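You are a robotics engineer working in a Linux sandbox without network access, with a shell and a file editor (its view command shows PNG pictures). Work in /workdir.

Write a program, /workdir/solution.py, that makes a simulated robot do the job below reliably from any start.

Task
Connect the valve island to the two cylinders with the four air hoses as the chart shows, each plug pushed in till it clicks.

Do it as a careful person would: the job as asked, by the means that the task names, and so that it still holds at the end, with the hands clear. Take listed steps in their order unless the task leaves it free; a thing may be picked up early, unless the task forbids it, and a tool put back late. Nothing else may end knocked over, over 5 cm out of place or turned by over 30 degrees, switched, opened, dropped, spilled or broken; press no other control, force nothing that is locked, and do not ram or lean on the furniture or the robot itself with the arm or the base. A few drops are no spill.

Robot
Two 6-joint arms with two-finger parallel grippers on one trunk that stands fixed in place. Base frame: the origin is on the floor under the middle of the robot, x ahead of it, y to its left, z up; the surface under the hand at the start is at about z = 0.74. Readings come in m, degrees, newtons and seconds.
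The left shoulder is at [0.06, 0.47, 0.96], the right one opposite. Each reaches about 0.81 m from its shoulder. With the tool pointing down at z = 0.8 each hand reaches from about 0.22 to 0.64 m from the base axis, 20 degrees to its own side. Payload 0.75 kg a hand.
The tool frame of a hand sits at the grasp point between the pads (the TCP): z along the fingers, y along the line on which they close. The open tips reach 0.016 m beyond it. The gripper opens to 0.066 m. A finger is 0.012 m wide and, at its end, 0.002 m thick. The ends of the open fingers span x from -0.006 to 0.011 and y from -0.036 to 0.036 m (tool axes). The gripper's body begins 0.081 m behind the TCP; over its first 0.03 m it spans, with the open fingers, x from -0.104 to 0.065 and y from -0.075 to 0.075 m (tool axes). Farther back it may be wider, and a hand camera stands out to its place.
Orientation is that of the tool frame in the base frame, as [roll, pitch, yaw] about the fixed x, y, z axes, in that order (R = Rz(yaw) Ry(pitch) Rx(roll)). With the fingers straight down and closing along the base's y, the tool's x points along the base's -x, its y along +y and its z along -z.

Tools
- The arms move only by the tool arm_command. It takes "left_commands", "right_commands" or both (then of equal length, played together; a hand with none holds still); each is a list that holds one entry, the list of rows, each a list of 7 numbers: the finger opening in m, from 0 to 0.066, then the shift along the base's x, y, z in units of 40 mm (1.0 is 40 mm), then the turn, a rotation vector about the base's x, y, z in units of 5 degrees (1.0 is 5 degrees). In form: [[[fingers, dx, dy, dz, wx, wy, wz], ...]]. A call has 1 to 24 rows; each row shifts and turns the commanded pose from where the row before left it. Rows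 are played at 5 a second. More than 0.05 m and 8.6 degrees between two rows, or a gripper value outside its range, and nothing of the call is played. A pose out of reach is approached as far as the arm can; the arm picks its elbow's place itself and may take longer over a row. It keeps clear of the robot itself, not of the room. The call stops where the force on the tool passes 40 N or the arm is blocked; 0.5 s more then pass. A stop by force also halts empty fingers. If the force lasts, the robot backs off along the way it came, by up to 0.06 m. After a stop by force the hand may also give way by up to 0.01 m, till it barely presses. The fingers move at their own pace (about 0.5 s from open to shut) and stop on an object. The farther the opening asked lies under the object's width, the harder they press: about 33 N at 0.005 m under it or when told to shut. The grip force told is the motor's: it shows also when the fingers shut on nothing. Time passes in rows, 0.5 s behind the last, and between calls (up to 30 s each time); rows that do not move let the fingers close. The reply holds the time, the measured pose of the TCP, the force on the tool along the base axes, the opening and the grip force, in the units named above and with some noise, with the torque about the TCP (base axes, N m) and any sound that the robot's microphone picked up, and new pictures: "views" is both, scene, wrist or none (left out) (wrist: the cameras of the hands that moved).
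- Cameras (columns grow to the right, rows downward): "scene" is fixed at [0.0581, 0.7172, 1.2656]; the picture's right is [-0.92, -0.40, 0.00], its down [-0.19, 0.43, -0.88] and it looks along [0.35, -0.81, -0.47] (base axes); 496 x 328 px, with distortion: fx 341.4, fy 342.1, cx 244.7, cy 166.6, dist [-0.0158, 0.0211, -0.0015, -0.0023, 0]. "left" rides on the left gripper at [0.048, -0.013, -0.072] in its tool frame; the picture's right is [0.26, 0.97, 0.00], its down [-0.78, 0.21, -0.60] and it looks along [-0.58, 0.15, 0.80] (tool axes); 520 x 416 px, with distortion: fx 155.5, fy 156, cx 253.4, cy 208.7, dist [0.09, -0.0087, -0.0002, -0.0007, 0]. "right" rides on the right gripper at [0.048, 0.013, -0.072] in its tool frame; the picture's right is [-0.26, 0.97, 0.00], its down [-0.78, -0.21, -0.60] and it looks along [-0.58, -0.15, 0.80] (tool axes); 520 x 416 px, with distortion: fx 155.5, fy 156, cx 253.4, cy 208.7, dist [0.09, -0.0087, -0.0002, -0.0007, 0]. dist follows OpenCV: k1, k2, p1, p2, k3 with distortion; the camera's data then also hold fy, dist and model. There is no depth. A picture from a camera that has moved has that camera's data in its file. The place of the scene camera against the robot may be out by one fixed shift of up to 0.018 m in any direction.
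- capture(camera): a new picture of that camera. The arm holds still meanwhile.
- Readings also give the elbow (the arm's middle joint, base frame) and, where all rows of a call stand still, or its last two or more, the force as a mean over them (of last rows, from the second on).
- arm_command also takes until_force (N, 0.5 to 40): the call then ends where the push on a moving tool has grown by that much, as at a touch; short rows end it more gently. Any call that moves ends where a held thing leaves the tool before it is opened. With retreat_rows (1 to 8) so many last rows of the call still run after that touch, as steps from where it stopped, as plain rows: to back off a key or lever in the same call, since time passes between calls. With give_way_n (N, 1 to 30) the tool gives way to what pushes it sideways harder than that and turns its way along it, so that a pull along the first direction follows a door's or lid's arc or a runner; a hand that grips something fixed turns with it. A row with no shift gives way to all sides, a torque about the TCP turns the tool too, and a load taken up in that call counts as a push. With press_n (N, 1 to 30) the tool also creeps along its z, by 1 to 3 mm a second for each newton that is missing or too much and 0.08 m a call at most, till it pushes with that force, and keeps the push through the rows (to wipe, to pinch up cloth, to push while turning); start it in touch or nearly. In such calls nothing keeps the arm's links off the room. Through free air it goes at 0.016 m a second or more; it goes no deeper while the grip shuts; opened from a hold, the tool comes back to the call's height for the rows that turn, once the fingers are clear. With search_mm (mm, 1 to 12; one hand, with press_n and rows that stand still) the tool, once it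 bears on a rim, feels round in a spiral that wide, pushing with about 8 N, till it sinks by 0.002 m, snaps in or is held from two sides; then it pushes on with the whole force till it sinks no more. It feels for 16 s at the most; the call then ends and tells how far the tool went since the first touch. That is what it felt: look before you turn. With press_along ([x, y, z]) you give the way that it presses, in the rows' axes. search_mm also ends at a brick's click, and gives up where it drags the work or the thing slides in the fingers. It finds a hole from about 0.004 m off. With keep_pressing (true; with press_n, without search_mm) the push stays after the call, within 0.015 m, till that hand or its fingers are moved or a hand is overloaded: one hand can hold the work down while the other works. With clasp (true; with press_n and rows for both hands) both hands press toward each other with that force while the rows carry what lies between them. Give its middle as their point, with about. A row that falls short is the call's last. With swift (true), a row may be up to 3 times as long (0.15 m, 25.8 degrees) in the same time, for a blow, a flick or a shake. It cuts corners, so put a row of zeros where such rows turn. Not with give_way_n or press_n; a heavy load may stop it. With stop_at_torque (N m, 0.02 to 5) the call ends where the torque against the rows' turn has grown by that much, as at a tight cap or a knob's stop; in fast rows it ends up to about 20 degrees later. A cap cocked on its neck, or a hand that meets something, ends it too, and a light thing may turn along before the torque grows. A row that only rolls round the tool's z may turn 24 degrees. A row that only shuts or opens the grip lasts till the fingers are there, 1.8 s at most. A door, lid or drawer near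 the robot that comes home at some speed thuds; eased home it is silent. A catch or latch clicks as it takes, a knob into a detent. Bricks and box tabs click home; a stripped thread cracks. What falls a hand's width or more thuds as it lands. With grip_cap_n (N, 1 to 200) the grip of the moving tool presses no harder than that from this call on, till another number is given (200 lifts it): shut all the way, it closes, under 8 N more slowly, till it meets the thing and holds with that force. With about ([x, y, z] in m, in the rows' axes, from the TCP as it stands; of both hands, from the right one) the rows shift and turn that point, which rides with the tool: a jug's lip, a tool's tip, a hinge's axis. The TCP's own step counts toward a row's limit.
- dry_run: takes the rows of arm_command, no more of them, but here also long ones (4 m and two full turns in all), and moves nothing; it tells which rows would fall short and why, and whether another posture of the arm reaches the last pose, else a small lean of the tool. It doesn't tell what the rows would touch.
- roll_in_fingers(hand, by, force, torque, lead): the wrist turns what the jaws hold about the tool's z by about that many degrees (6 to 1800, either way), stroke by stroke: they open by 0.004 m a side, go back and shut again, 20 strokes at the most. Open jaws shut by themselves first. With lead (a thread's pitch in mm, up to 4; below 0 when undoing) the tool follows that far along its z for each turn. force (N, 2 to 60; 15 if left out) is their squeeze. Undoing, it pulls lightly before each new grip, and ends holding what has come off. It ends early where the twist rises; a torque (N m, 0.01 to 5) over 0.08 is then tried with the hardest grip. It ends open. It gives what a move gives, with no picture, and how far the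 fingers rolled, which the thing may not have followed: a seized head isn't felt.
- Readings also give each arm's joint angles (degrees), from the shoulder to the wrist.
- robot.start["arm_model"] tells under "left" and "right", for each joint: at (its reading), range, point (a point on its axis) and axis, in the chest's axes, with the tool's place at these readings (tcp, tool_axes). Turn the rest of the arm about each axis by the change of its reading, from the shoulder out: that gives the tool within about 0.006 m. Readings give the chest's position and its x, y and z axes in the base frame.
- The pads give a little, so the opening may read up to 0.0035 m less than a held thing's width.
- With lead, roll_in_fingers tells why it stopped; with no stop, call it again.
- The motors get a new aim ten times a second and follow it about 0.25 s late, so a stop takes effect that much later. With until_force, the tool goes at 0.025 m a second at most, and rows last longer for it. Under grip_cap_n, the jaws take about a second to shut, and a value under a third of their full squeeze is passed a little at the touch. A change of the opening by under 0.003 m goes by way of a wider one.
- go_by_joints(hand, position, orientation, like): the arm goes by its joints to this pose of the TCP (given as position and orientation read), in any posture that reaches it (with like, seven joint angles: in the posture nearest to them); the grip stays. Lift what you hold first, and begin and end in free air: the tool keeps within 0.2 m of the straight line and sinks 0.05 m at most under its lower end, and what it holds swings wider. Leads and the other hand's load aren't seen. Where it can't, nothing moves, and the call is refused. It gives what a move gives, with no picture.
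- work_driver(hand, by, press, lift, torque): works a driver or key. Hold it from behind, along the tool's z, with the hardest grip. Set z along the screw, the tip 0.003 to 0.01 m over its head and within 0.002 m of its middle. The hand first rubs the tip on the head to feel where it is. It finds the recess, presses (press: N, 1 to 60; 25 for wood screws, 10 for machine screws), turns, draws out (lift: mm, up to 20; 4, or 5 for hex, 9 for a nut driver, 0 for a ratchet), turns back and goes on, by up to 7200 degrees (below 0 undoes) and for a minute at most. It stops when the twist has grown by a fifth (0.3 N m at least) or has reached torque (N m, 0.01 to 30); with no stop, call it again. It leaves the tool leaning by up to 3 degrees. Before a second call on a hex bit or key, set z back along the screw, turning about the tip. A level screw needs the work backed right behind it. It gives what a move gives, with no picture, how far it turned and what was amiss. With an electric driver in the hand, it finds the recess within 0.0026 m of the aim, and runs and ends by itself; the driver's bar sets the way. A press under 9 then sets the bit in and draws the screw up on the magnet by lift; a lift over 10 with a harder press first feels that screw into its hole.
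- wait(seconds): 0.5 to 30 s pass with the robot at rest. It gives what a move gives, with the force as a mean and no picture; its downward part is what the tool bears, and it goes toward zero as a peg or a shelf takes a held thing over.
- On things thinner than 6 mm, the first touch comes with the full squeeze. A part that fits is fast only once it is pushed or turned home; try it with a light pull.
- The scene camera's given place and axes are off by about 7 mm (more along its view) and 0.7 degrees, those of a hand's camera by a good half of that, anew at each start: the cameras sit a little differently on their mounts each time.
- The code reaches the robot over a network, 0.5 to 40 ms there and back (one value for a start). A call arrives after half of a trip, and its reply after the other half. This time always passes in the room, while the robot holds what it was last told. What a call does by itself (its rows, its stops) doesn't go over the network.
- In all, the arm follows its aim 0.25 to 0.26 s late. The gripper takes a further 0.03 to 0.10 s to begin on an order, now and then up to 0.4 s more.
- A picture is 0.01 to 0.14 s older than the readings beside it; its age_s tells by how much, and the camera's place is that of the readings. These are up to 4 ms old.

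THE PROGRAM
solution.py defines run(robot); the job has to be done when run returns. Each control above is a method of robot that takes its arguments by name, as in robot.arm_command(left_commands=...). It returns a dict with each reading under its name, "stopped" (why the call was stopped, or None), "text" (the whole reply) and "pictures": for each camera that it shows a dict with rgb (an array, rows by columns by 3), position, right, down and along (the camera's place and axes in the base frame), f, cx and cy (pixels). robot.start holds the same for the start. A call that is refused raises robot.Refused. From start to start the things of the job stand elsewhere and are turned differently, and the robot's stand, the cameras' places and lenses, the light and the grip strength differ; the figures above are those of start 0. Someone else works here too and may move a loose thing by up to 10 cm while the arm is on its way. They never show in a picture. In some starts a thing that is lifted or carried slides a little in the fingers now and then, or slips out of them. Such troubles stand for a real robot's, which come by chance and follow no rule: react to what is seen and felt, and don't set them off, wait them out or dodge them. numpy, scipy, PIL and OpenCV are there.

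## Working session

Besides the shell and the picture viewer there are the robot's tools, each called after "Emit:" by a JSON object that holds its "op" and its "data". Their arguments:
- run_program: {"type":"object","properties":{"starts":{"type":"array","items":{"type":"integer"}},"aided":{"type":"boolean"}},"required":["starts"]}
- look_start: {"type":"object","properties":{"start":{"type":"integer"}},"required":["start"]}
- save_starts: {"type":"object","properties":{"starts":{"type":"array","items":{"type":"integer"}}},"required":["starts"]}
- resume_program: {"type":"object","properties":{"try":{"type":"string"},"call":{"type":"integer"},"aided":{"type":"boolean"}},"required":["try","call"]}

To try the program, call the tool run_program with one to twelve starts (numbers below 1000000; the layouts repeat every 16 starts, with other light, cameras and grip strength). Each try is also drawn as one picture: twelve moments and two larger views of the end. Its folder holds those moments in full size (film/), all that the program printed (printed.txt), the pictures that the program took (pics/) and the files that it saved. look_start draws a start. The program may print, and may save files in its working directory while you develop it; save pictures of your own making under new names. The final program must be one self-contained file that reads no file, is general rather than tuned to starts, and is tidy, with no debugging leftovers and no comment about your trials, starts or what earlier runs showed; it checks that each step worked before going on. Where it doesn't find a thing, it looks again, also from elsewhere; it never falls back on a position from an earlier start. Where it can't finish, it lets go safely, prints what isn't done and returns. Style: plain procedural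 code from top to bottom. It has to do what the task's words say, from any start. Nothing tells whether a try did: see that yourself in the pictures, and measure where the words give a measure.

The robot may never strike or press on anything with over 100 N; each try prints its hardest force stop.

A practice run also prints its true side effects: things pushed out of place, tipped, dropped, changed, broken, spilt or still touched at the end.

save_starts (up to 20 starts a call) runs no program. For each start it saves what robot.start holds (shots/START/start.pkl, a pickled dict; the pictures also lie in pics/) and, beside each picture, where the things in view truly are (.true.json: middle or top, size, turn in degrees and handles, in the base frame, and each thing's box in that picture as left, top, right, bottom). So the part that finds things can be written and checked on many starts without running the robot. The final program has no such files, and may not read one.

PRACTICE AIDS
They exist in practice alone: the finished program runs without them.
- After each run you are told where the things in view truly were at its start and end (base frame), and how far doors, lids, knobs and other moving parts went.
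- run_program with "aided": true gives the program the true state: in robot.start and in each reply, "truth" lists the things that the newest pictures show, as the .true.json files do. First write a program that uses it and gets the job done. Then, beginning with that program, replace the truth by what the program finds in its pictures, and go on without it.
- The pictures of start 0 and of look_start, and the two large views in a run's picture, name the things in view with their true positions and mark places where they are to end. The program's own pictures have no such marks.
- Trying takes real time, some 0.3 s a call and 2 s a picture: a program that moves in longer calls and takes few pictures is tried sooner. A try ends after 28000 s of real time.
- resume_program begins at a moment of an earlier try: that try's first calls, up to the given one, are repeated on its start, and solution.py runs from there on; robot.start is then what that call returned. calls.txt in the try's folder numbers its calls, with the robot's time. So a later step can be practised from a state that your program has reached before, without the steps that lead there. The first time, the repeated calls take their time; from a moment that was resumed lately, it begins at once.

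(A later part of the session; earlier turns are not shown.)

```bash
cd /workdir; ls; wc -l src/*; cp -r src dev/src_035; cat dev/build.sh; cat src/a_base.py src/b_pic.py
```

```text
__pycache__
dev
pics
runs
shots
solution.py
src
start0
v
   63 src/a_base.py
  156 src/b_pic.py
  178 src/c_see.py
  144 src/d_plug.py
  196 src/e_arm.py
  584 src/f_job.py
 1321 total
#!/bin/bash
# build.sh [final]
cd /workdir
if [ "$1" = final ]; then cat src/[a-z]_*.py | grep -v '#DBG$' > solution.py; else cat src/[a-z]_*.py dev/dbg.py > solution.py; fi
python -m py_compile solution.py && wc -l solution.py
"""Connects a valve island to two cylinders with four push-in air hoses.

Each hand works from its own camera: it finds the rig and the plugs, picks a plug off
the table, measures how the plug sits in the fingers, lines it up with its port and
pushes it in till it snaps.  Lengths are in metres, angles in radians unless named.
"""
import cv2
import numpy as np
from scipy.ndimage import map_coordinates
from scipy.spatial.transform import Rotation

MM = 0.001
DEG = np.pi / 180
X, Y, Z = np.eye(3)
HANDS = ("left", "right")
SIDE = {"left": 1, "right": -1}
TABLE = 0.74

# The rig's own frame: x into the port faces, y to the left, z up from the table.
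PORT_Y = {"GATE IN": 0.330, "GATE OUT": 0.180, "1A": 0.066, "1B": 0.026,
          "2A": -0.026, "2B": -0.066, "PUSHER OUT": -0.180, "PUSHER IN": -0.330}
PORT_Z = 0.048

# The chart, as colour, valve port and cylinder port.  The inner valve ports come first,
# since the fingers need room beside them.
CHART = [("yellow", "1B", "PUSHER IN"), ("blue", "2A", "GATE OUT"),
         ("yellow", "2B", "GATE IN"), ("blue", "1A", "PUSHER OUT")]
HOSE_LENGTH = 0.58      # between the middles of its plugs


def check(condition, trouble):
    """Ends the present attempt when a step has not worked."""
    if not condition:
        raise RuntimeError(trouble)


# ---------------------------------------------------------------- geometry

def turn(vector):
    return Rotation.from_rotvec(vector).as_matrix()


def turn_between(start, end):
    return Rotation.from_matrix(end @ start.T).as_rotvec()


def unit(v):
    return v / np.maximum(np.linalg.norm(v, axis=-1, keepdims=True), 1e-12)


def wrap(angle):
    return (angle + np.pi) % (2 * np.pi) - np.pi


def attitude(yaw=0.0, tilt=0.0, roll=0.0):
    """Tool axes: fingers down, tipped forward by tilt, rolled about the forward line."""
    return turn(yaw * Z) @ turn(roll * X) @ turn(-tilt * Y) @ np.diag([-1.0, 1.0, -1.0])


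def read_pose(reply, hand):
    axes = Rotation.from_euler("xyz", reply[hand + "_orientation"], degrees=True)
    return np.array(reply[hand + "_position"], float), axes.as_matrix()


# ---------------------------------------------------------------- pictures

def make_view(reply, hand):
    """A hand's picture with its grey and colour maps and the poses that belong to it."""
    picture = reply["pictures"][hand]
    tcp, tool = read_pose(reply, hand)
    u, _, vt = np.linalg.svd(np.array([picture[k] for k in ("right", "down", "along")]).T)
    rgb = np.asarray(picture["rgb"], np.float32)
    mat = rgb[:150].reshape(-1, 3)
    mat = mat[(mat.min(1) > 0.7 * mat.max(1)) & (mat.min(1) > 40) & (mat.max(1) < 250)]
    if len(mat) > 500:
        cast = np.median(mat / mat.mean(1, keepdims=True), axis=0)
        rgb = rgb / cast.astype(np.float32)
    red, green, blue = cv2.split(rgb)
    total = cv2.GaussianBlur(red + green + blue, (0, 0), 1.0) + 30
    return {"hand": hand, "lens": picture, "tcp": tcp, "tool": tool,
            "opening": reply[hand + "_grip_width"],
            "eye": tool.T @ (np.array(picture["position"]) - tcp), "axes": tool.T @ u @ vt,
            "clear": np.pad(np.ones(np.subtract(red.shape, 8), np.uint8), 4),
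            "grey": (red + green + blue) / 3, "hue": (blue - red) / 2,
            "blue": (blue - red) / total, "yellow": (0.5 * (red + green) - blue) / total}


def project(view, points):
    """Pixels of points given in the tool's frame."""
    lens = view["lens"]
    local = (points - view["eye"]) @ view["axes"]
    depth = np.maximum(local[..., 2], 1e-3)
    x, y = np.clip(local[..., 0] / depth, -2, 2), np.clip(local[..., 1] / depth, -2, 2)
    k1, k2, p1, p2, k3 = lens["dist"]
    r2 = x * x + y * y
    gain = 1 + r2 * (k1 + r2 * (k2 + r2 * k3))
    u = x * gain + 2 * p1 * x * y + p2 * (r2 + 2 * x * x)
    v = y * gain + p1 * (r2 + 2 * y * y) + 2 * p2 * x * y
    return np.stack([lens["f"] * u + lens["cx"], lens["fy"] * v + lens["cy"]], -1)


def sight_lines(view, pixels):
    """Directions of pixels in the tool's frame."""
    lens = view["lens"]
    matrix = np.array([[lens["f"], 0, lens["cx"]], [0, lens["fy"], lens["cy"]], [0, 0, 1.0]])
    flat = cv2.undistortPointsIter(np.asarray(pixels, float).reshape(-1, 1, 2), matrix,
                                   np.array(lens["dist"], float), None, None, (3, 40, 1e-8))
    flat = flat.reshape(-1, 2)
    return unit(np.c_[flat, np.ones(len(flat))]) @ view["axes"].T


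def sample(image, pixels):
    return map_coordinates(image, [pixels[..., 1], pixels[..., 0]], order=1, mode="nearest")


def in_sight(view, pixels):
    """Whether these pixels lie in the picture, with nothing known to be in front of them."""
    rows, columns = view["clear"].shape
    u, v = np.moveaxis(np.clip(np.rint(pixels), 0, [columns - 1, rows - 1]).astype(int), -1, 0)
    return view["clear"][v, u] > 0


# ---------------------------------------------------------------- fitting outlines

def segment(start, end, count, outward, kind):
    """Marks along an edge, as rows of point, tangent, outward direction and kind."""
    start, end = np.array(start, float), np.array(end, float)
    points = start + (np.arange(count)[:, None] + 0.5) / count * (end - start)
    return np.c_[points, np.tile(np.r_[unit(end - start), outward, kind], (count, 1))]


# Kinds of mark: darker inside, any step in grey, the end of a colour, a dark blue line.
DARK, STEP, BLUE, YELLOW, RING = range(5)


def responses(view, marks, reach):
    """How well the picture shows each mark at half-pixel offsets along its normal."""
    points, kinds = marks[:, :3], marks[:, 9]
    pixels = project(view, points)
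    tangent = unit(project(view, points + 1e-4 * marks[:, 3:6]) - pixels)
    normal = tangent[:, ::-1] * [1, -1]
    outward = project(view, points + 1e-4 * marks[:, 6:9]) - pixels
    normal *= np.where((normal * outward).sum(1) < 0, -1, 1)[:, None]
    offsets = np.arange(-reach - 2, reach + 2.01, 0.5)
    grid = (pixels[:, None, None] + offsets[:, None, None] * normal[:, None, None]
            + np.array([-1.0, 0, 1])[:, None] * tangent[:, None, None])
    score = np.zeros((len(marks), len(offsets) - 8))
    for kind in np.unique(kinds):
        mine = kinds == kind
        grey = sample(view["grey"], grid[mine]).mean(2)
        scale = 0.15 * grey.mean(1, keepdims=True) + 6
        step = (grey[:, 6:-2] - grey[:, 2:-6]) / scale
        if kind in (DARK, STEP):
            score[mine] = step if kind == DARK else np.abs(step)
            continue
        colour = sample(view["yellow" if kind == YELLOW else "blue"], grid[mine]).mean(2)
        if kind == RING:
            darker = np.maximum(np.minimum(grey[:, :-8], grey[:, 8:]) - grey[:, 4:-4], 0) / scale
            score[mine] = (colour[:, 4:-4] - 0.5 * (colour[:, :-8] + colour[:, 8:])) / 0.05 * (1 + darker)
        else:
            hue = sample(view["hue"], grid[mine]).mean(2)
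            score[mine] = (np.clip((colour[:, :-8] - colour[:, 8:]) / 0.10, 0, 1)
                           * 1.5 * np.hypot(step, (hue[:, 6:-2] - hue[:, 2:-6]) / scale))
    return pixels, normal, offsets[4:-4], score


def match(view, marks, reach):
    """The nearest clear edge of each mark: its pixel, its normal and how far to trust it."""
    pixels, normal, offsets, score = responses(view, marks, reach)
    inner = score[:, 1:-1]
    peaks = np.where((inner >= score[:, :-2]) & (inner >= score[:, 2:]), inner, 0)
    best = np.argmax(np.sqrt(np.maximum(peaks, 0)) / (1 + (offsets[1:-1] / reach) ** 2), axis=1)
    rows = np.arange(len(marks))
    low, top, high = (score[rows, best + k] for k in range(3))
    shift = offsets[best + 1] + 0.25 * np.clip((high - low) / np.maximum(2 * top - low - high, 1e-6), -1, 1)
    trust = np.clip((peaks[rows, best] - 0.25) / 0.75, 0, 1) * in_sight(view, pixels)
    return pixels + shift[:, None] * normal, normal, trust


def fit_outline(view, outline, values, prior, spread, reaches):
    """Moves the values till outline(values), marks in the tool's frame, lies on the picture.

    Returns the values and, for each mark, how well the picture bears it out (0 to 1,
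    or nan where it cannot be seen).
    """
    values = np.array(values, float)
    for reach in reaches:
        marks = outline(values)
        found, normal, trust = match(view, marks, reach)
        seen = in_sight(view, project(view, marks[:, :3]))

        def misses(trial):
            return ((project(view, outline(trial)[:, :3]) - found) * normal).sum(1)

        miss = misses(values)
        slopes = np.array([(misses(values + 1e-3 * d) - miss) / 1e-3 for d in np.diag(spread)]).T
        step = np.zeros(len(values))
        for scale in (0.5 * reach, 0.3 * reach, 0.2 * reach + 0.2, 0.2 * reach + 0.2):
            weight = trust / (1 + ((miss + slopes @ step) / scale) ** 2) ** 2 / (2 * scale ** 2)
            step = -np.linalg.solve(slopes.T @ (weight[:, None] * slopes) + np.eye(len(values)),
                                    slopes.T @ (weight * miss) + (values - prior) / spread)
        values += step * spread
    support = trust * np.exp(-0.5 * (misses(values) / 0.8) ** 2)
    return values, np.where(seen, support, np.nan)


def contrast(view, marks, moved, gap):
    """Mean contrast across the marks for each set of their moved points."""
    _, normal, _, _ = responses(view, marks, 1)
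    pixels = project(view, moved)
    inside = sample(view["grey"], pixels - gap * normal)
    outside = sample(view["grey"], pixels + gap * normal)
    return (np.clip((outside - inside) / (outside + inside + 10), -0.3, 0.3)
            * in_sight(view, pixels)).mean(-1)


def lattice(*axes):
    return np.stack(np.meshgrid(*axes, indexing="ij"), -1).reshape(-1, len(axes))
```

```bash
cd /workdir; cat src/f_job.py
```

```text
# ---------------------------------------------------------------- finding the rig and the hoses

SURVEY_HEIGHT = 0.21
SURVEY_SPOTS = [(-0.17, 0.27), (-0.06, 0.28), (-0.09, 0.15), (-0.17, 0.15), (-0.08, 0.42), (-0.17, 0.42)]


def find_rig(cell):
    """Sets each arm's frame to the rig's, and finds where the cameras sit on the hands."""
    arms = [cell[hand] for hand in HANDS]
    views = {arm["hand"]: [picture(arm)] for arm in arms}
    marks, found = np.vstack([rig_marks(PORT_Y), TOP_MARKS]), {}
    for x, y, tilt in ((-0.17, 0.17, 30), (-0.20, 0.13, 25), (-0.15, 0.22, 30), (-0.22, 0.20, 35)):
        move([(arm, (np.array([x, arm["side"] * y, 0.19]), attitude(0, tilt * DEG))) for arm in arms], look=True)
        for arm in arms:
            views[arm["hand"]].append(picture(arm))
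            arm["eye"], fingers = locate_camera(views[arm["hand"]])
            pose, support = search_rig(look(arm), marks, pose_now(arm), 0.16)
            edge, rings = share(support[:len(EDGE_MARKS)]), np.nansum(support[marks[:, 9] == RING]) / 16
            say(arm["hand"], "eye", arm["eye"] / MM, fingers, "rig", pose[0] / MM, edge, rings)  #DBG
            if fingers > 0.75 and edge > 0.9 and rings > 1.0:
                found[arm["hand"]] = pose, read_pose(cell["reply"], arm["hand"])
        if len(found) == 2:
            seen, read = (found["left"][k][0] - found["right"][k][0] for k in (0, 1))
            if abs(np.linalg.norm(seen) - np.linalg.norm(read)) < 0.025:
                cell["heading"] = turn(wrap(np.arctan2(seen[1], seen[0]) - np.arctan2(read[1], read[0])) * Z)
                for arm in arms:
                    pose, reading = found[arm["hand"]]
                    arm["table fit"] = pose[0] - cell["heading"] @ reading[0], pose[1] @ reading[1].T
                return
    check(False, "the valve island was not found")


def spot(x, y):
    return {"at": np.array([x, y, HEX_FLAT]), "dip": 0.0}


def apart(one, other):
    return np.linalg.norm((one["at"] - other["at"])[:2])


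def coloured_ground(view, pose):
    """Points of the table, in the rig's frame, that a hose covers in this picture."""
    rows, columns = np.nonzero((view["blue"] > 0.14) | (view["yellow"] > 0.14))
    if not len(rows):
        return np.zeros((0, 3))
    lines = sight_lines(view, np.c_[columns, rows]) @ pose[1].T
    lines = lines[lines[:, 2] < -0.45]
    eye = pose[0] + pose[1] @ view["eye"]
    points = eye + lines * (0.004 - eye[2]) / lines[:, 2:]
    return points[points[:, 0] < PLATE_FRONT]


def surroundings(end, ends, hoses):
    """Points of the plugs and hoses around a plug, without its own."""
    body = lattice(np.arange(-0.014, 0.011, 0.004), [-HEX_CORNER, 0, HEX_CORNER], [HEX_FLAT])
    points = np.vstack([hoses] + [e["at"] + body @ turn(e["yaw"] * Z).T for e in ends if e is not end])
    return points[np.abs((points - end["at"]) @ turn(end["yaw"] * Z)[:, 1]) > 0.0085]


def room(end):
    """The free width beside a plug's axis where the fingers go, to its left and to its right."""
    along, across, _ = ((end["around"] - end["at"]) @ turn(end["yaw"] * Z)).T
    across = across[(along < 0.005) & (along > -0.004 - end["around"][:, 2])]
    return np.array([min([0.03, *(k * across)[k * across > 0]]) for k in (1, -1)])


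def roomy(end):
    return room(end).min() > 0.012


def clear_berth(arm, end):
    """A free spot near a plug to lay it down on, as its x and its distance to the arm's side."""
    aside = max(arm["side"] * end["at"][1], 0.15)
    taken = end["around"][np.abs(arm["side"] * end["around"][:, 1] - aside) < 0.025, 0]
    return max(np.arange(-0.15, -0.055, 0.01),
               key=lambda x: min([0.03, *np.abs(taken - x)]) - 0.05 * abs(x - end["at"][0])), aside


def before_port(port, distance, height=PORT_Z):
    return np.array([-distance, PORT_Y[port], height])


def plugged_in(end, eye, ports):
    """Whether what looks like a plug on the table is one that sits in a port."""
    line = unit(end["at"] - eye)
    return abs(end["yaw"]) < 50 * DEG and any(
        np.linalg.norm(np.cross(line, before_port(port, HEX_FRONT) - eye)) < 0.025 for port in ports)


def loose_ends(arm, span):
    """The plugs that lie on the table in the arm's picture."""
    view, (place, axes) = look(arm), pose_now(arm)
    ends = [end for each in COLOUR_KIND for end in find_ends(view, place, axes, each, span)]
    mark(arm, "ends", view, {"marks": np.vstack([np.zeros((0, 10))] + [e["marks"] for e in ends]), "support": np.concatenate([[]] + [e["support"] for e in ends])})  #DBG
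    say("     ", arm["hand"], "sees", *ends_text(ends))  #DBG
    ends = [e for e in ends if e["quality"] > 1.7 and e["metal"] > 0.2
            and e["at"][0] + max(TIP * np.cos(e["yaw"]), 0) < 0
            and not plugged_in(e, place + axes @ view["eye"], arm["cell"]["filled"])]
    hoses = coloured_ground(view, (place, axes))
    for end in ends:
        end["around"] = surroundings(end, ends, hoses)
    return ends


def over_table(arm, x, aside):
    """A pose for looking down on the arm's own side, with the picture square to the rig."""
    return np.array([x, arm["side"] * aside, SURVEY_HEIGHT]), attitude(-arm["side"] * 15 * DEG)


def look_down(arm, x, aside):
    """The plugs on the arm's own side, as seen from over this spot."""
    arm["shift"], arm["lean"] = arm["table fit"]
    arm["grip"] = WIDE
    move([(arm, over_table(arm, x, aside))], look=True)
    return [e for e in loose_ends(arm, 0.3) if arm["side"] * (e["at"][1] + 0.12 * np.sin(e["yaw"])) > 0]


def survey(arm, wanted, count=1, likely=()):
    """Looks down from spot after spot till so many wanted plugs have shown clearly."""
    ends = []
    for x, aside in np.roll([*likely, *SURVEY_SPOTS], -arm["cell"]["setbacks"], axis=0):
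        ends = distinct(ends + [e for e in look_down(arm, x, aside) if wanted(e)], 0.015)
        if sum(e["quality"] > 2.1 for e in ends) >= count:
            return [e for e in ends if e["quality"] > 2.1]
    return ends[:count]


# ---------------------------------------------------------------- picking a plug up and laying it down

TILT = 15 * DEG         # of the fingers against a held plug, which keeps them off the port's face
CARRY_HEIGHT = 0.075
EDGE_ZONE = 0.245       # ahead of the robot's middle; the table's edge is close behind
LANES = (-0.175, -0.135)  # where plugs are laid down, well away from the table's edge and the rig


def raised(pose, height):
    """A pose higher up, from which what was between the fingers still shows between them."""
    across = pose[1][:, 1]
    return pose[0] + height * (Z - across[2] * across) / (1 - across[2] ** 2), pose[1]


def grasp_pose(arm, end, lean, opening=0.03, offset=(0, 0, 0)):
    """The pose with the finger ends on the table beside a plug, and the wrist leaning back by lean."""
    tilt = TILT - end["dip"] * (abs(end["yaw"]) > 70 * DEG)
    for yaw in end["yaw"] - arm["side"] * np.arange(0, 60, 3) * DEG:
        axes = attitude(yaw, tilt + lean * max(np.cos(yaw), 0), -lean * np.sin(yaw))
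        corners = lattice([-0.005, 0.005], [-opening / 2 - 0.001, opening / 2 + 0.001], [0]) @ axes.T
        depth = (HEX_FLAT + corners[:, 2].min()) / -axes[2, 2]
        place = end["at"] + turn(end["yaw"] * Z) @ offset + axes @ [-FINGER_X, 0, depth - FINGER_END]
        if abs(joints_for(arm, (place, axes))[5]) < 163 * DEG:
            break
    return place, axes


def choose_lean(arm, end):
    """The least lean that keeps the hand clear of the rig or, near the robot, within the arm's reach."""
    from_rig = 23 * DEG - np.arctan((-end["at"][0] - 0.022) / 0.08)
    if from_rig > 0:
        return min(from_rig, 30 * DEG)
    for spare, most in ((0.012, 24), (0.004, 32)):
        for lean in -np.arange(0, most + 1, 4) * DEG:
            place, axes = grasp_pose(arm, end, lean)
            if in_reach(arm, (place - [spare, 0, 0.01], axes)):
                return lean
    return lean


def sight_end(arm, end, span, within):
    """The same plug in a new picture."""
    ends = [e for e in loose_ends(arm, span) if e["colour"] == end["colour"] and apart(e, end) < within]
    check(ends, "a plug was no longer where it had been seen")
    return min(ends, key=lambda e: apart(e, end))


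def lower(arm, pose):
    """Creeps down toward the pose till the fingers are felt to stand on the table."""
    move([(arm, raised(pose, 0.017))], 0.02)
    stalls = 0
    for _ in range(12):
        left = pose[0] - pose_now(arm)[0]
        step = np.clip(-0.3 * left[2], 0.003, 0.005)
        done = creep(arm, np.r_[left[:2], -step], Z)
        stalls = stalls + 1 if (pose[0] - pose_now(arm)[0] - left)[2] < 0.45 * step else 0
        load = arm["cell"]["reply"][arm["hand"] + "_contact_force"][2]
        say("    lower", (pose_now(arm)[0] - pose[0]) / MM, force_text(arm))  #DBG
        near = left[2] > -0.011
        if not done or left[2] > 0.008 or stalls > 2 - near or stalls and load > (12 if near else 18):
            break
    ease(arm)


def hover(arm, end):
    """Brings the hand over a plug, with the camera over the hose, and follows the plug if it was moved."""
    arm["grip"] = 0.045
    for _ in range(3):
        expected = end
        move([(arm, raised(grasp_pose(arm, end, choose_lean(arm, end)), 0.09))], look=True)
        end = sight_end(arm, end, 0.18, 0.13)
        if apart(end, expected) < 0.02:
            break
    arm["berth"] = clear_berth(arm, end)
    say(arm["hand"], "take", end["colour"], end["at"] / MM, end["yaw"] / DEG, "lean", choose_lean(arm, end) / DEG, "room", room(end) / MM, "berth", *arm["berth"])  #DBG
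    return end


def grasp(arm, end, opening, offset):
    """Closes the fingers on a plug, at an offset from its middle, and lifts it."""
    lean, arm["grip"] = choose_lean(arm, end), 0.028
    move([(arm, raised(grasp_pose(arm, end, lean, opening), 0.03))], 0.02, look=True)
    end = sight_end(arm, end, 0.07, 0.015)
    pose, arm["grip"] = grasp_pose(arm, end, lean, opening, offset), opening
    lower(arm, pose)
    say("  down", (pose_now(arm)[0] - pose[0]) / MM, force_text(arm), "seen z %.1f" % (end["at"][2] / MM), "dip %.0f" % (end["dip"] / DEG))  #DBG
    set_grip(arm, 0.0)
    place, axes = pose_now(arm)
    middle = axes.T @ (end["at"] - np.r_[place[:2], pose[0][2] + 0.0005]) * [1, 0, 1]
    heading = unit(axes.T @ turn(end["yaw"] * Z) @ turn(end["dip"] * Y) @ X * [1, 0, 1])
    arm["plug"] = {"colour": end["colour"], "pose": (middle, upright(heading))}
    arm["thinnest"] = 0.002 if offset[0] > HEX_FRONT else 0.010
    say("  grasped", middle / MM, "off", (place - pose[0]) / MM, grip_width(arm))  #DBG
    check(holding(arm), "the fingers missed the plug")
    move([(arm, raised(pose, 0.03))], 0.012)


def take(arm, end):
    """Picks a plug up by its hexagon.  One that is hemmed in is first drawn clear by its nipple."""
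    end = hover(arm, end)
    if not roomy(end):
        grasp(arm, end, 0.012, [0.023, 0, 0])
        put_down(arm)
        x, aside = arm["berth"]
        end = hover(arm, dict(spot(x, arm["side"] * aside), colour=end["colour"], yaw=arm["side"] * 90 * DEG))
    inner = np.clip(room(end) - 0.003, 0.011, 0.014)
    grasp(arm, end, float(inner.sum()), [-0.004, (inner[0] - inner[1]) / 2, 0])


def upright(heading):
    """The frame of a plug between the fingers that points this way."""
    return np.c_[heading, Y, np.cross(heading, Y)]


def plug_pose(arm, tip, yaw=0.0, roll=0.0, dip=0.0):
    """The tool's pose that puts the held plug's tip at this point, with the nose down by dip."""
    middle, frame = arm["plug"]["pose"]
    axes = attitude(yaw, TILT, roll)
    for _ in range(3):
        axes = turn(np.cross(axes @ frame[:, 0], turn(yaw * Z) @ turn(dip * Y) @ X)) @ axes
    return tip - axes @ (middle + TIP * frame[:, 0]), axes


def over_berth(arm, height):
    """The pose with the held plug so high over the place where it is to lie, pointing outward."""
    x, aside = arm["berth"]
    return plug_pose(arm, np.array([x, arm["side"] * (aside + TIP), HEX_CORNER + height]), arm["side"] * 90 * DEG)


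def draw_back(arm):
    """Lifts the tool over the plugs and ports around it, and away from the rig."""
    place, axes = pose_now(arm)
    move([(arm, (np.array([min(place[0], -0.07), place[1], max(place[2], CARRY_HEIGHT)]), axes))], 0.02)


def let_go(arm):
    """Opens a little and draws the fingers off upward and back."""
    arm["plug"] = None
    set_grip(arm, max(0.026, min(arm["grip"], grip_width(arm))))
    place, axes = pose_now(arm)
    if place[2] < 0.1:
        move([(arm, (place - 0.03 * axes[:, 2], axes))], 0.01, push=0)
        move([(arm, (np.array([np.clip(place[0], -0.17, -0.08), place[1], 0.14]), axes))], push=0)


def put_down(arm):
    while arm["berth"][1] < 0.25 and not in_reach(arm, over_berth(arm, -0.015)):
        arm["berth"] = np.add(arm["berth"], [0, 0.02])
    move([(arm, over_berth(arm, 0.03))], 0.015)
    lower(arm, over_berth(arm, 0))
    let_go(arm)


def bring_forward(arm):
    """Lays plugs that lie near the table's edge farther in, before a hose can drag them over it."""
    cell = arm["cell"]
    drawn = any(PORT_Y[valve] * arm["side"] < 0 and valve in cell["filled"] for _, valve, _ in CHART)
    for end in look_down(arm, -0.15, 0.33):
        if end["quality"] > 2.1 and (cell["heading"].T @ (end["at"] - arm["table fit"][0]))[0] < EDGE_ZONE:
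            take(arm, end)
            if drawn and arm["berth"][1] > 0.28:
                arm["berth"] = LANES[0], 0.42
            put_down(arm)


def draw_out(holder, seeker, colour):
    """Draws a hose aside by one end and lays that down; returns its other end, now near the middle.

    Of the two hoses of a colour the rear one is taken first.  When the other's turn comes,
    the first one's loose end lies more than a hose's length from the end in the hand.
    """
    filled, side = holder["cell"]["filled"], holder["side"]
    twins = sum(each == colour and valve not in filled for each, valve, _ in CHART)
    lane = LANES[sum(valve in filled and PORT_Y[valve] * side < 0 for _, valve, _ in CHART)]
    ends = survey(holder, lambda e: e["colour"] == colour, twins, [(-0.06, 0.28)] * (twins == 1))
    check(ends, "no " + colour + " plug was found")
    far = max(ends, key=lambda e: (abs(e["at"][0] - lane) < 0.025 and side * e["at"][1] > 0.38,
                                   roomy(e), -e["at"][0]))
    # Only the last hose may keep more slack.  A hose is drawn on while its other end is hidden.
    least = np.clip(side * far["at"][1], 0.32 if len(filled) == len(CHART) - 1 else 0.41, 0.46)
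    for aside in np.arange(least, 0.495, 0.03):
        if aside > least or apart(far, spot(lane, side * aside)) > 0.04:
            if not holder["plug"]:
                take(holder, far)
            holder["berth"], far = (lane, aside), spot(lane, side * aside)
            move([(holder, over_berth(holder, 0.03))], 0.015)
        ends = survey(seeker, lambda e: e["colour"] == colour and apart(e, far) < HOSE_LENGTH + 0.04,
                      1, [(lane + 0.035, HOSE_LENGTH - aside)])
        ends.sort(key=lambda e: abs(apart(e, far) - HOSE_LENGTH))
        say("  drawn", aside, *ends_text(ends), [room(e) / MM for e in ends])  #DBG
        if ends:
            break
    if holder["plug"]:
        put_down(holder)
    check(ends, "the other end of a " + colour + " hose was not found")
    return ends[0]


# ---------------------------------------------------------------- plugging in

# Forces to push with, each with how far the plug may run on under it.
PUSHES = [(5, 0.002), (8, 0.002), (12, 0.002), (15, 0.003), (18, 0.004), (20, 0.005), (22, 0.006),
          (24, 0.008), (24, 0.010)]
CATCH_DEPTH = 0.0085    # where the nipple meets the catch in its port


def tip_now(arm):
    (place, axes), (middle, frame) = pose_now(arm), arm["plug"]["pose"]
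    return place + axes @ (middle + TIP * frame[:, 0])


def facing(arm, tip, dip=0.0):
    """The pose with the held plug's tip at this point and facing the rig."""
    return plug_pose(arm, tip, 0, arm["roll"], dip)


def measure_plug(arm):
    """Finds how the plug sits in the fingers, and checks that it can be pushed home like that."""
    view, colour, (middle, frame) = picture(arm), arm["plug"]["colour"], arm["plug"]["pose"]
    view["eye"] = arm["eye"]
    middle, level = middle * [1, 0, 1], upright(unit(frame[:, 0] * [1, 0, 1]))
    sight = unit((middle - view["eye"]) * [1, 0, 1])
    fits = []
    for away, along, pitch, roll in lattice([0, -0.002, -0.005, 0.003, 0.006], [0, -0.004, 0.004],
                                            np.array([0, -7, 7, -14, 14]) * DEG, [0, 30 * DEG]):
        guess = middle + away * sight + along * level[:, 0], level @ turn(pitch * Y) @ turn(roll * X)
        fit = fit_plug(view, colour, guess, guess, [0.004, 0.0003, 0.001, 0.1, 0.12, 0.015], (4, 3, 2, 1.5, 1.5))
        change = abs((fit["pose"][0] - middle) @ level[:, 2]) / MM + abs(fit["pose"][1][:, 0] @ level[:, 2]) / DEG
        fits.append((fit["boot"] + fit["metal"] + 0.1 * fit["tip"] - 0.01 * change, fit))
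    arm["plug"] = plug = max(fits, key=lambda f: f[0])[1]
    middle, frame = plug["pose"]
    mark(arm, "held", view, plug)  #DBG
    say(arm["hand"], "held", held_text(arm), "reach", free_depth(arm) / MM)  #DBG
    check(plug["boot"] > 0.45 and plug["metal"] > 0.35 and np.arcsin(frame[2, 0]) < 30 * DEG
          and free_depth(arm) > CATCH_DEPTH + 0.0005 and middle[0] > -0.008
          and middle[2] < 0.0145 + 0.001 * arm["cell"]["setbacks"],
          "the plug sat badly in the fingers")


def free_depth(arm):
    """How deep the held plug can go before the fingers meet the port's ring."""
    middle, frame = arm["plug"]["pose"]
    return TIP + RING_X - ((FINGER_FRONT - middle) @ frame[:, 0]).max()


def sight_rig(arm, port, asides, rises=(0,)):
    """Corrects the arm's pose from its picture of the rig; tells whether the port showed in it.

    Asides and rises are errors of the pose to start from, sideways and up the picture.
    """
    view, (place, axes) = look(arm), pose_now(arm)
    ring = np.tile(ring_marks(port, 16), (2, 1))
    marks = np.vstack([rig_marks([name for name in PORT_Y if name not in arm["cell"]["filled"]]), ring])
    guesses = [(place + aside * Y + rise * unit(X + Z), axes) for aside, rise in lattice(asides, rises)]
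    if arm["plug"]:
        middle, frame = arm["plug"]["pose"]
        hide(view, np.array([middle + (x * X + radius * HEXAGON) @ frame.T for x, radius in
                             ((-TIP, HEX_FLAT), (HEX_FRONT, HEX_CORNER), (HEX_FRONT, 0.003), (TIP, 0.002))]))
        pose, support = best_in_rig(view, marks, guesses, [0.004, 0.015])
    else:
        pose, _ = best_in_rig(view, np.vstack([marks, TOP_MARKS]), guesses, [0.01, 0.04])
        pose, support = best_in_rig(view, marks, look_alikes(pose, port_centre(port)), [0.01, 0.04])
    shown = share(support[:len(EDGE_MARKS)]) > 0.5 and share(support[-len(ring):]) > 0.5
    say("  rig", (pose[0] - place) / MM, turn_between(axes, pose[1]) / DEG, "edge", share(support[:len(EDGE_MARKS)]), "ring", share(support[-32:]), "all", int(np.nansum(support)))  #DBG
    mark(arm, "rig", view, {"marks": seen_from(marks, *pose), "support": support, "fit": pose, "port": port, "filled": list(arm["cell"]["filled"]), "guesses": None if len(rises) > 1 else asides})  #DBG
    if shown:
        set_pose_now(arm, pose)
    return shown


def sight_port(arm, port):
    """Finds, with the hand still empty, how the arm's readings err in front of a port.

    Where the port lies far across, the hand leans toward its own shoulder.
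    """
    for roll in np.arange(0, 36, 5) * DEG:
        arm["roll"] = -arm["side"] * roll
        axes = attitude(0, TILT, arm["roll"])
        if joints_for(arm, (before_port(port, 0.012) - 0.006 * axes[:, 2], axes))[2] > 50 * DEG:
            break
    arm["grip"], errors = WIDE, np.arange(-24, 25, 4) * MM
    for distance, aside in ((0.06, 0), (0.08, 0.02), (0.06, -0.02)):
        move([(arm, (before_port(port, distance, 0.11) + aside * Y, axes))], look=True)
        if sight_rig(arm, port, errors, errors):
            arm["port fit"] = arm["shift"], arm["lean"]
            arm["shift"], arm["lean"] = arm["table fit"]
            return
    check(False, "the port " + port + " was not found")


def creep_to(arm, tip, look=False):
    creep(arm, tip - tip_now(arm), X, look)
    say("    creep", (tip_now(arm) - tip) / MM)  #DBG


def line_up(arm, port, mouth):
    """Brings the plug's tip to the port's mouth, looking again as it comes closer."""
    for aside in arm["side"] * np.array([-3, -10, 5]) * MM:
        move([(arm, facing(arm, mouth + [-0.024, aside, 0.002]))], 0.02, look=True)
        if not sight_rig(arm, port, [0, -0.005, 0.005, -0.01, 0.01]):
            continue
        move([(arm, facing(arm, mouth - 0.016 * X))], 0.005)
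        joints = joints_now(arm)
        creep_to(arm, mouth - 0.012 * X)
        creep_to(arm, mouth - 0.008 * X, look=True)
        if sight_rig(arm, port, [0]):
            say("  seen", (tip_now(arm) - before_port(port, 0)) / MM, true_tip(arm, port))  #DBG
            creep_to(arm, mouth - 0.005 * X)
            learn_sag(arm, joints)
            for depth in (-0.0025, 0, 0.0025):
                creep_to(arm, mouth + depth * X)
            return
    check(False, "the port " + port + " was not made out")


def push(arm, mouth, pushes, deepest=0.03):
    """Pushes harder and harder till the plug snaps in; returns how deep its tip seems to be."""
    cell = arm["cell"]
    for force, run_on in pushes:
        depth = (tip_now(arm) - mouth)[0]
        if cell["snapped"] or cell["reply"]["stopped"] or depth > deepest:
            break
        move([(arm, facing(arm, mouth + (depth + run_on) * X))], 0.004, push=force)
        say("   push", force, (tip_now(arm) - mouth) / MM, force_text(arm), grip_width(arm), cell["snapped"])  #DBG
    return (tip_now(arm) - mouth)[0]


def grip_boot(arm, mouth, gap):
    """Grips a plug that sticks in its port anew by the boot, where the fingers bear on the hexagon's shoulder."""
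    ease(arm)
    set_grip(arm, 0.026)
    heading = np.array([-np.cos(TILT), 0, np.sin(TILT)])
    bearing = np.array([FINGER_X - 0.007, 0, FINGER_END - 0.010])
    arm["plug"]["pose"] = bearing + (gap - HEX_REAR) * heading, upright(heading)
    for short in (0.012, 0.005):
        move([(arm, facing(arm, mouth + (CATCH_DEPTH - short) * X))], 0.005)
    for short in (0.002, 0, 0):
        creep_to(arm, mouth + (CATCH_DEPTH - short) * X)
    set_grip(arm, 0.0)
    say("  boot", (tip_now(arm) - mouth) / MM, grip_width(arm))  #DBG


def push_home(arm, mouth):
    """Pushes a plug that is in the bore past the catch, by the boot if it slides in the fingers."""
    cell = arm["cell"]
    push(arm, mouth, PUSHES[3:], min(0.013, free_depth(arm) - 0.0005))
    for gap in (0.002, 0.005, 0.002):
        if not cell["snapped"]:
            grip_boot(arm, mouth, gap)
            push(arm, mouth, PUSHES[2:])
    if cell["snapped"] and not cell["reply"]["stopped"]:
        move([(arm, facing(arm, mouth + ((tip_now(arm) - mouth)[0] + 0.002) * X))], 0.004, push=15)
        say("   seat", (tip_now(arm) - mouth) / MM, force_text(arm))  #DBG


def plug_in(arm, port):
    """Puts the held plug into its port, trying a little to each side where it meets the rim."""
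    cell, error = arm["cell"], np.zeros(3)
    draw_back(arm)
    arm["shift"], arm["lean"] = arm["port fit"]
    for dy, dz in ((0, -0.3), (0, 0.5), (0, -1.5), (1.3, -0.3), (-1.3, -0.3), (0, 1.7)):
        move([(arm, facing(arm, before_port(port, 0.07, 0.055), 20 * DEG))], 0.02, look=True)
        measure_plug(arm)
        mouth, cell["snapped"] = before_port(port, 0) + error + np.array([0, dy, dz]) * MM, False
        say(" try", port, dy, dz, "error", error / MM, "roll", arm["roll"] / DEG)  #DBG
        line_up(arm, port, mouth)
        touch = (tip_now(arm) - mouth)[0]
        depth = push(arm, mouth, PUSHES[:2])
        if depth > min(0.003, touch + 0.0015):
            depth = push(arm, mouth, PUSHES[2:3])
        if cell["snapped"] or depth > max(0.005, touch + 0.0033):
            push_home(arm, mouth)
        else:
            # The camera misjudges along its line of sight, and the place of the face tells by how much.
            place, axes = pose_now(arm)
            sight = tip_now(arm) - place - axes @ arm["eye"]
            error = np.clip(mouth[0] + depth + 0.0008, -0.005, 0.005) * sight / sight[0]
        ease(arm)
        if cell["snapped"]:
            cell["filled"].append(port)
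            cell["snapped"] = False
            say("RESULT", port)  #DBG
            let_go(arm)
            return
        move([(arm, facing(arm, mouth - 0.015 * X))], 0.005, push=0)
    check(False, "the plug did not go into " + port)


# ---------------------------------------------------------------- the job

SETBACKS = 24           # in all, before the program gives up


def step_aside(arm):
    arm["shift"], arm["lean"] = arm["table fit"]
    move([(arm, over_table(arm, -0.15, 0.33))], push=0)


def stand_clear(cell):
    """Lays down whatever is held and lifts both hands away from the work."""
    for arm in (cell[hand] for hand in HANDS):
        try:
            if arm["plug"] and holding(arm):
                arm["shift"], arm["lean"] = arm["table fit"]
                draw_back(arm)
                move([(arm, over_berth(arm, 0.06))], 0.02)
                put_down(arm)
        except (RuntimeError, cell["robot"].Refused) as trouble:
            print("While laying a plug down:", trouble)
        ease(arm)
        let_go(arm)
        if "table fit" in arm:
            step_aside(arm)


def connect(cell, colour, port):
    """Finds the plug for a port, picks it up and plugs it in."""
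    arm, other = (cell[hand] for hand in (HANDS if PORT_Y[port] > 0 else HANDS[::-1]))
    for each in (other, arm) if cell["filled"] else (other,):
        if cell["setbacks"] % 3 < 2:
            bring_forward(each)
    if abs(PORT_Y[port]) < 0.1:
        end = draw_out(other, arm, colour)
    else:
        ends = survey(arm, lambda e: e["colour"] == colour, 1, [(-0.14, 0.38)])
        check(ends, "the " + colour + " plug for " + port + " was not found")
        end = ends[0]
    sight_port(arm, port)
    take(arm, end)
    plug_in(arm, port)
    step_aside(arm)
    snapshot(cell, port)  #DBG


def run(robot):
    cell = new_cell(robot)
    steps = [(colour, valve) for colour, valve, _ in CHART]
    steps += sorted(((colour, port) for colour, _, port in CHART), key=lambda step: abs(PORT_Y[step[1]]))
    for _ in range(SETBACKS):
        try:
            if "table fit" not in cell["left"]:
                find_rig(cell)
            for colour, port in steps:
                if port not in cell["filled"]:
                    connect(cell, colour, port)
                    cell["setbacks"] = 0
            break
        except (RuntimeError, robot.Refused) as trouble:
            say("FAILED", trouble)  #DBG
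            print("Setback:", trouble)
            cell["setbacks"] += 1
            stand_clear(cell)
            snapshot(cell, "fail")  #DBG
    missing = [port for port in PORT_Y if port not in cell["filled"]]
    print("Not connected: " + ", ".join(missing) if missing else "All eight plugs have clicked in.")
```

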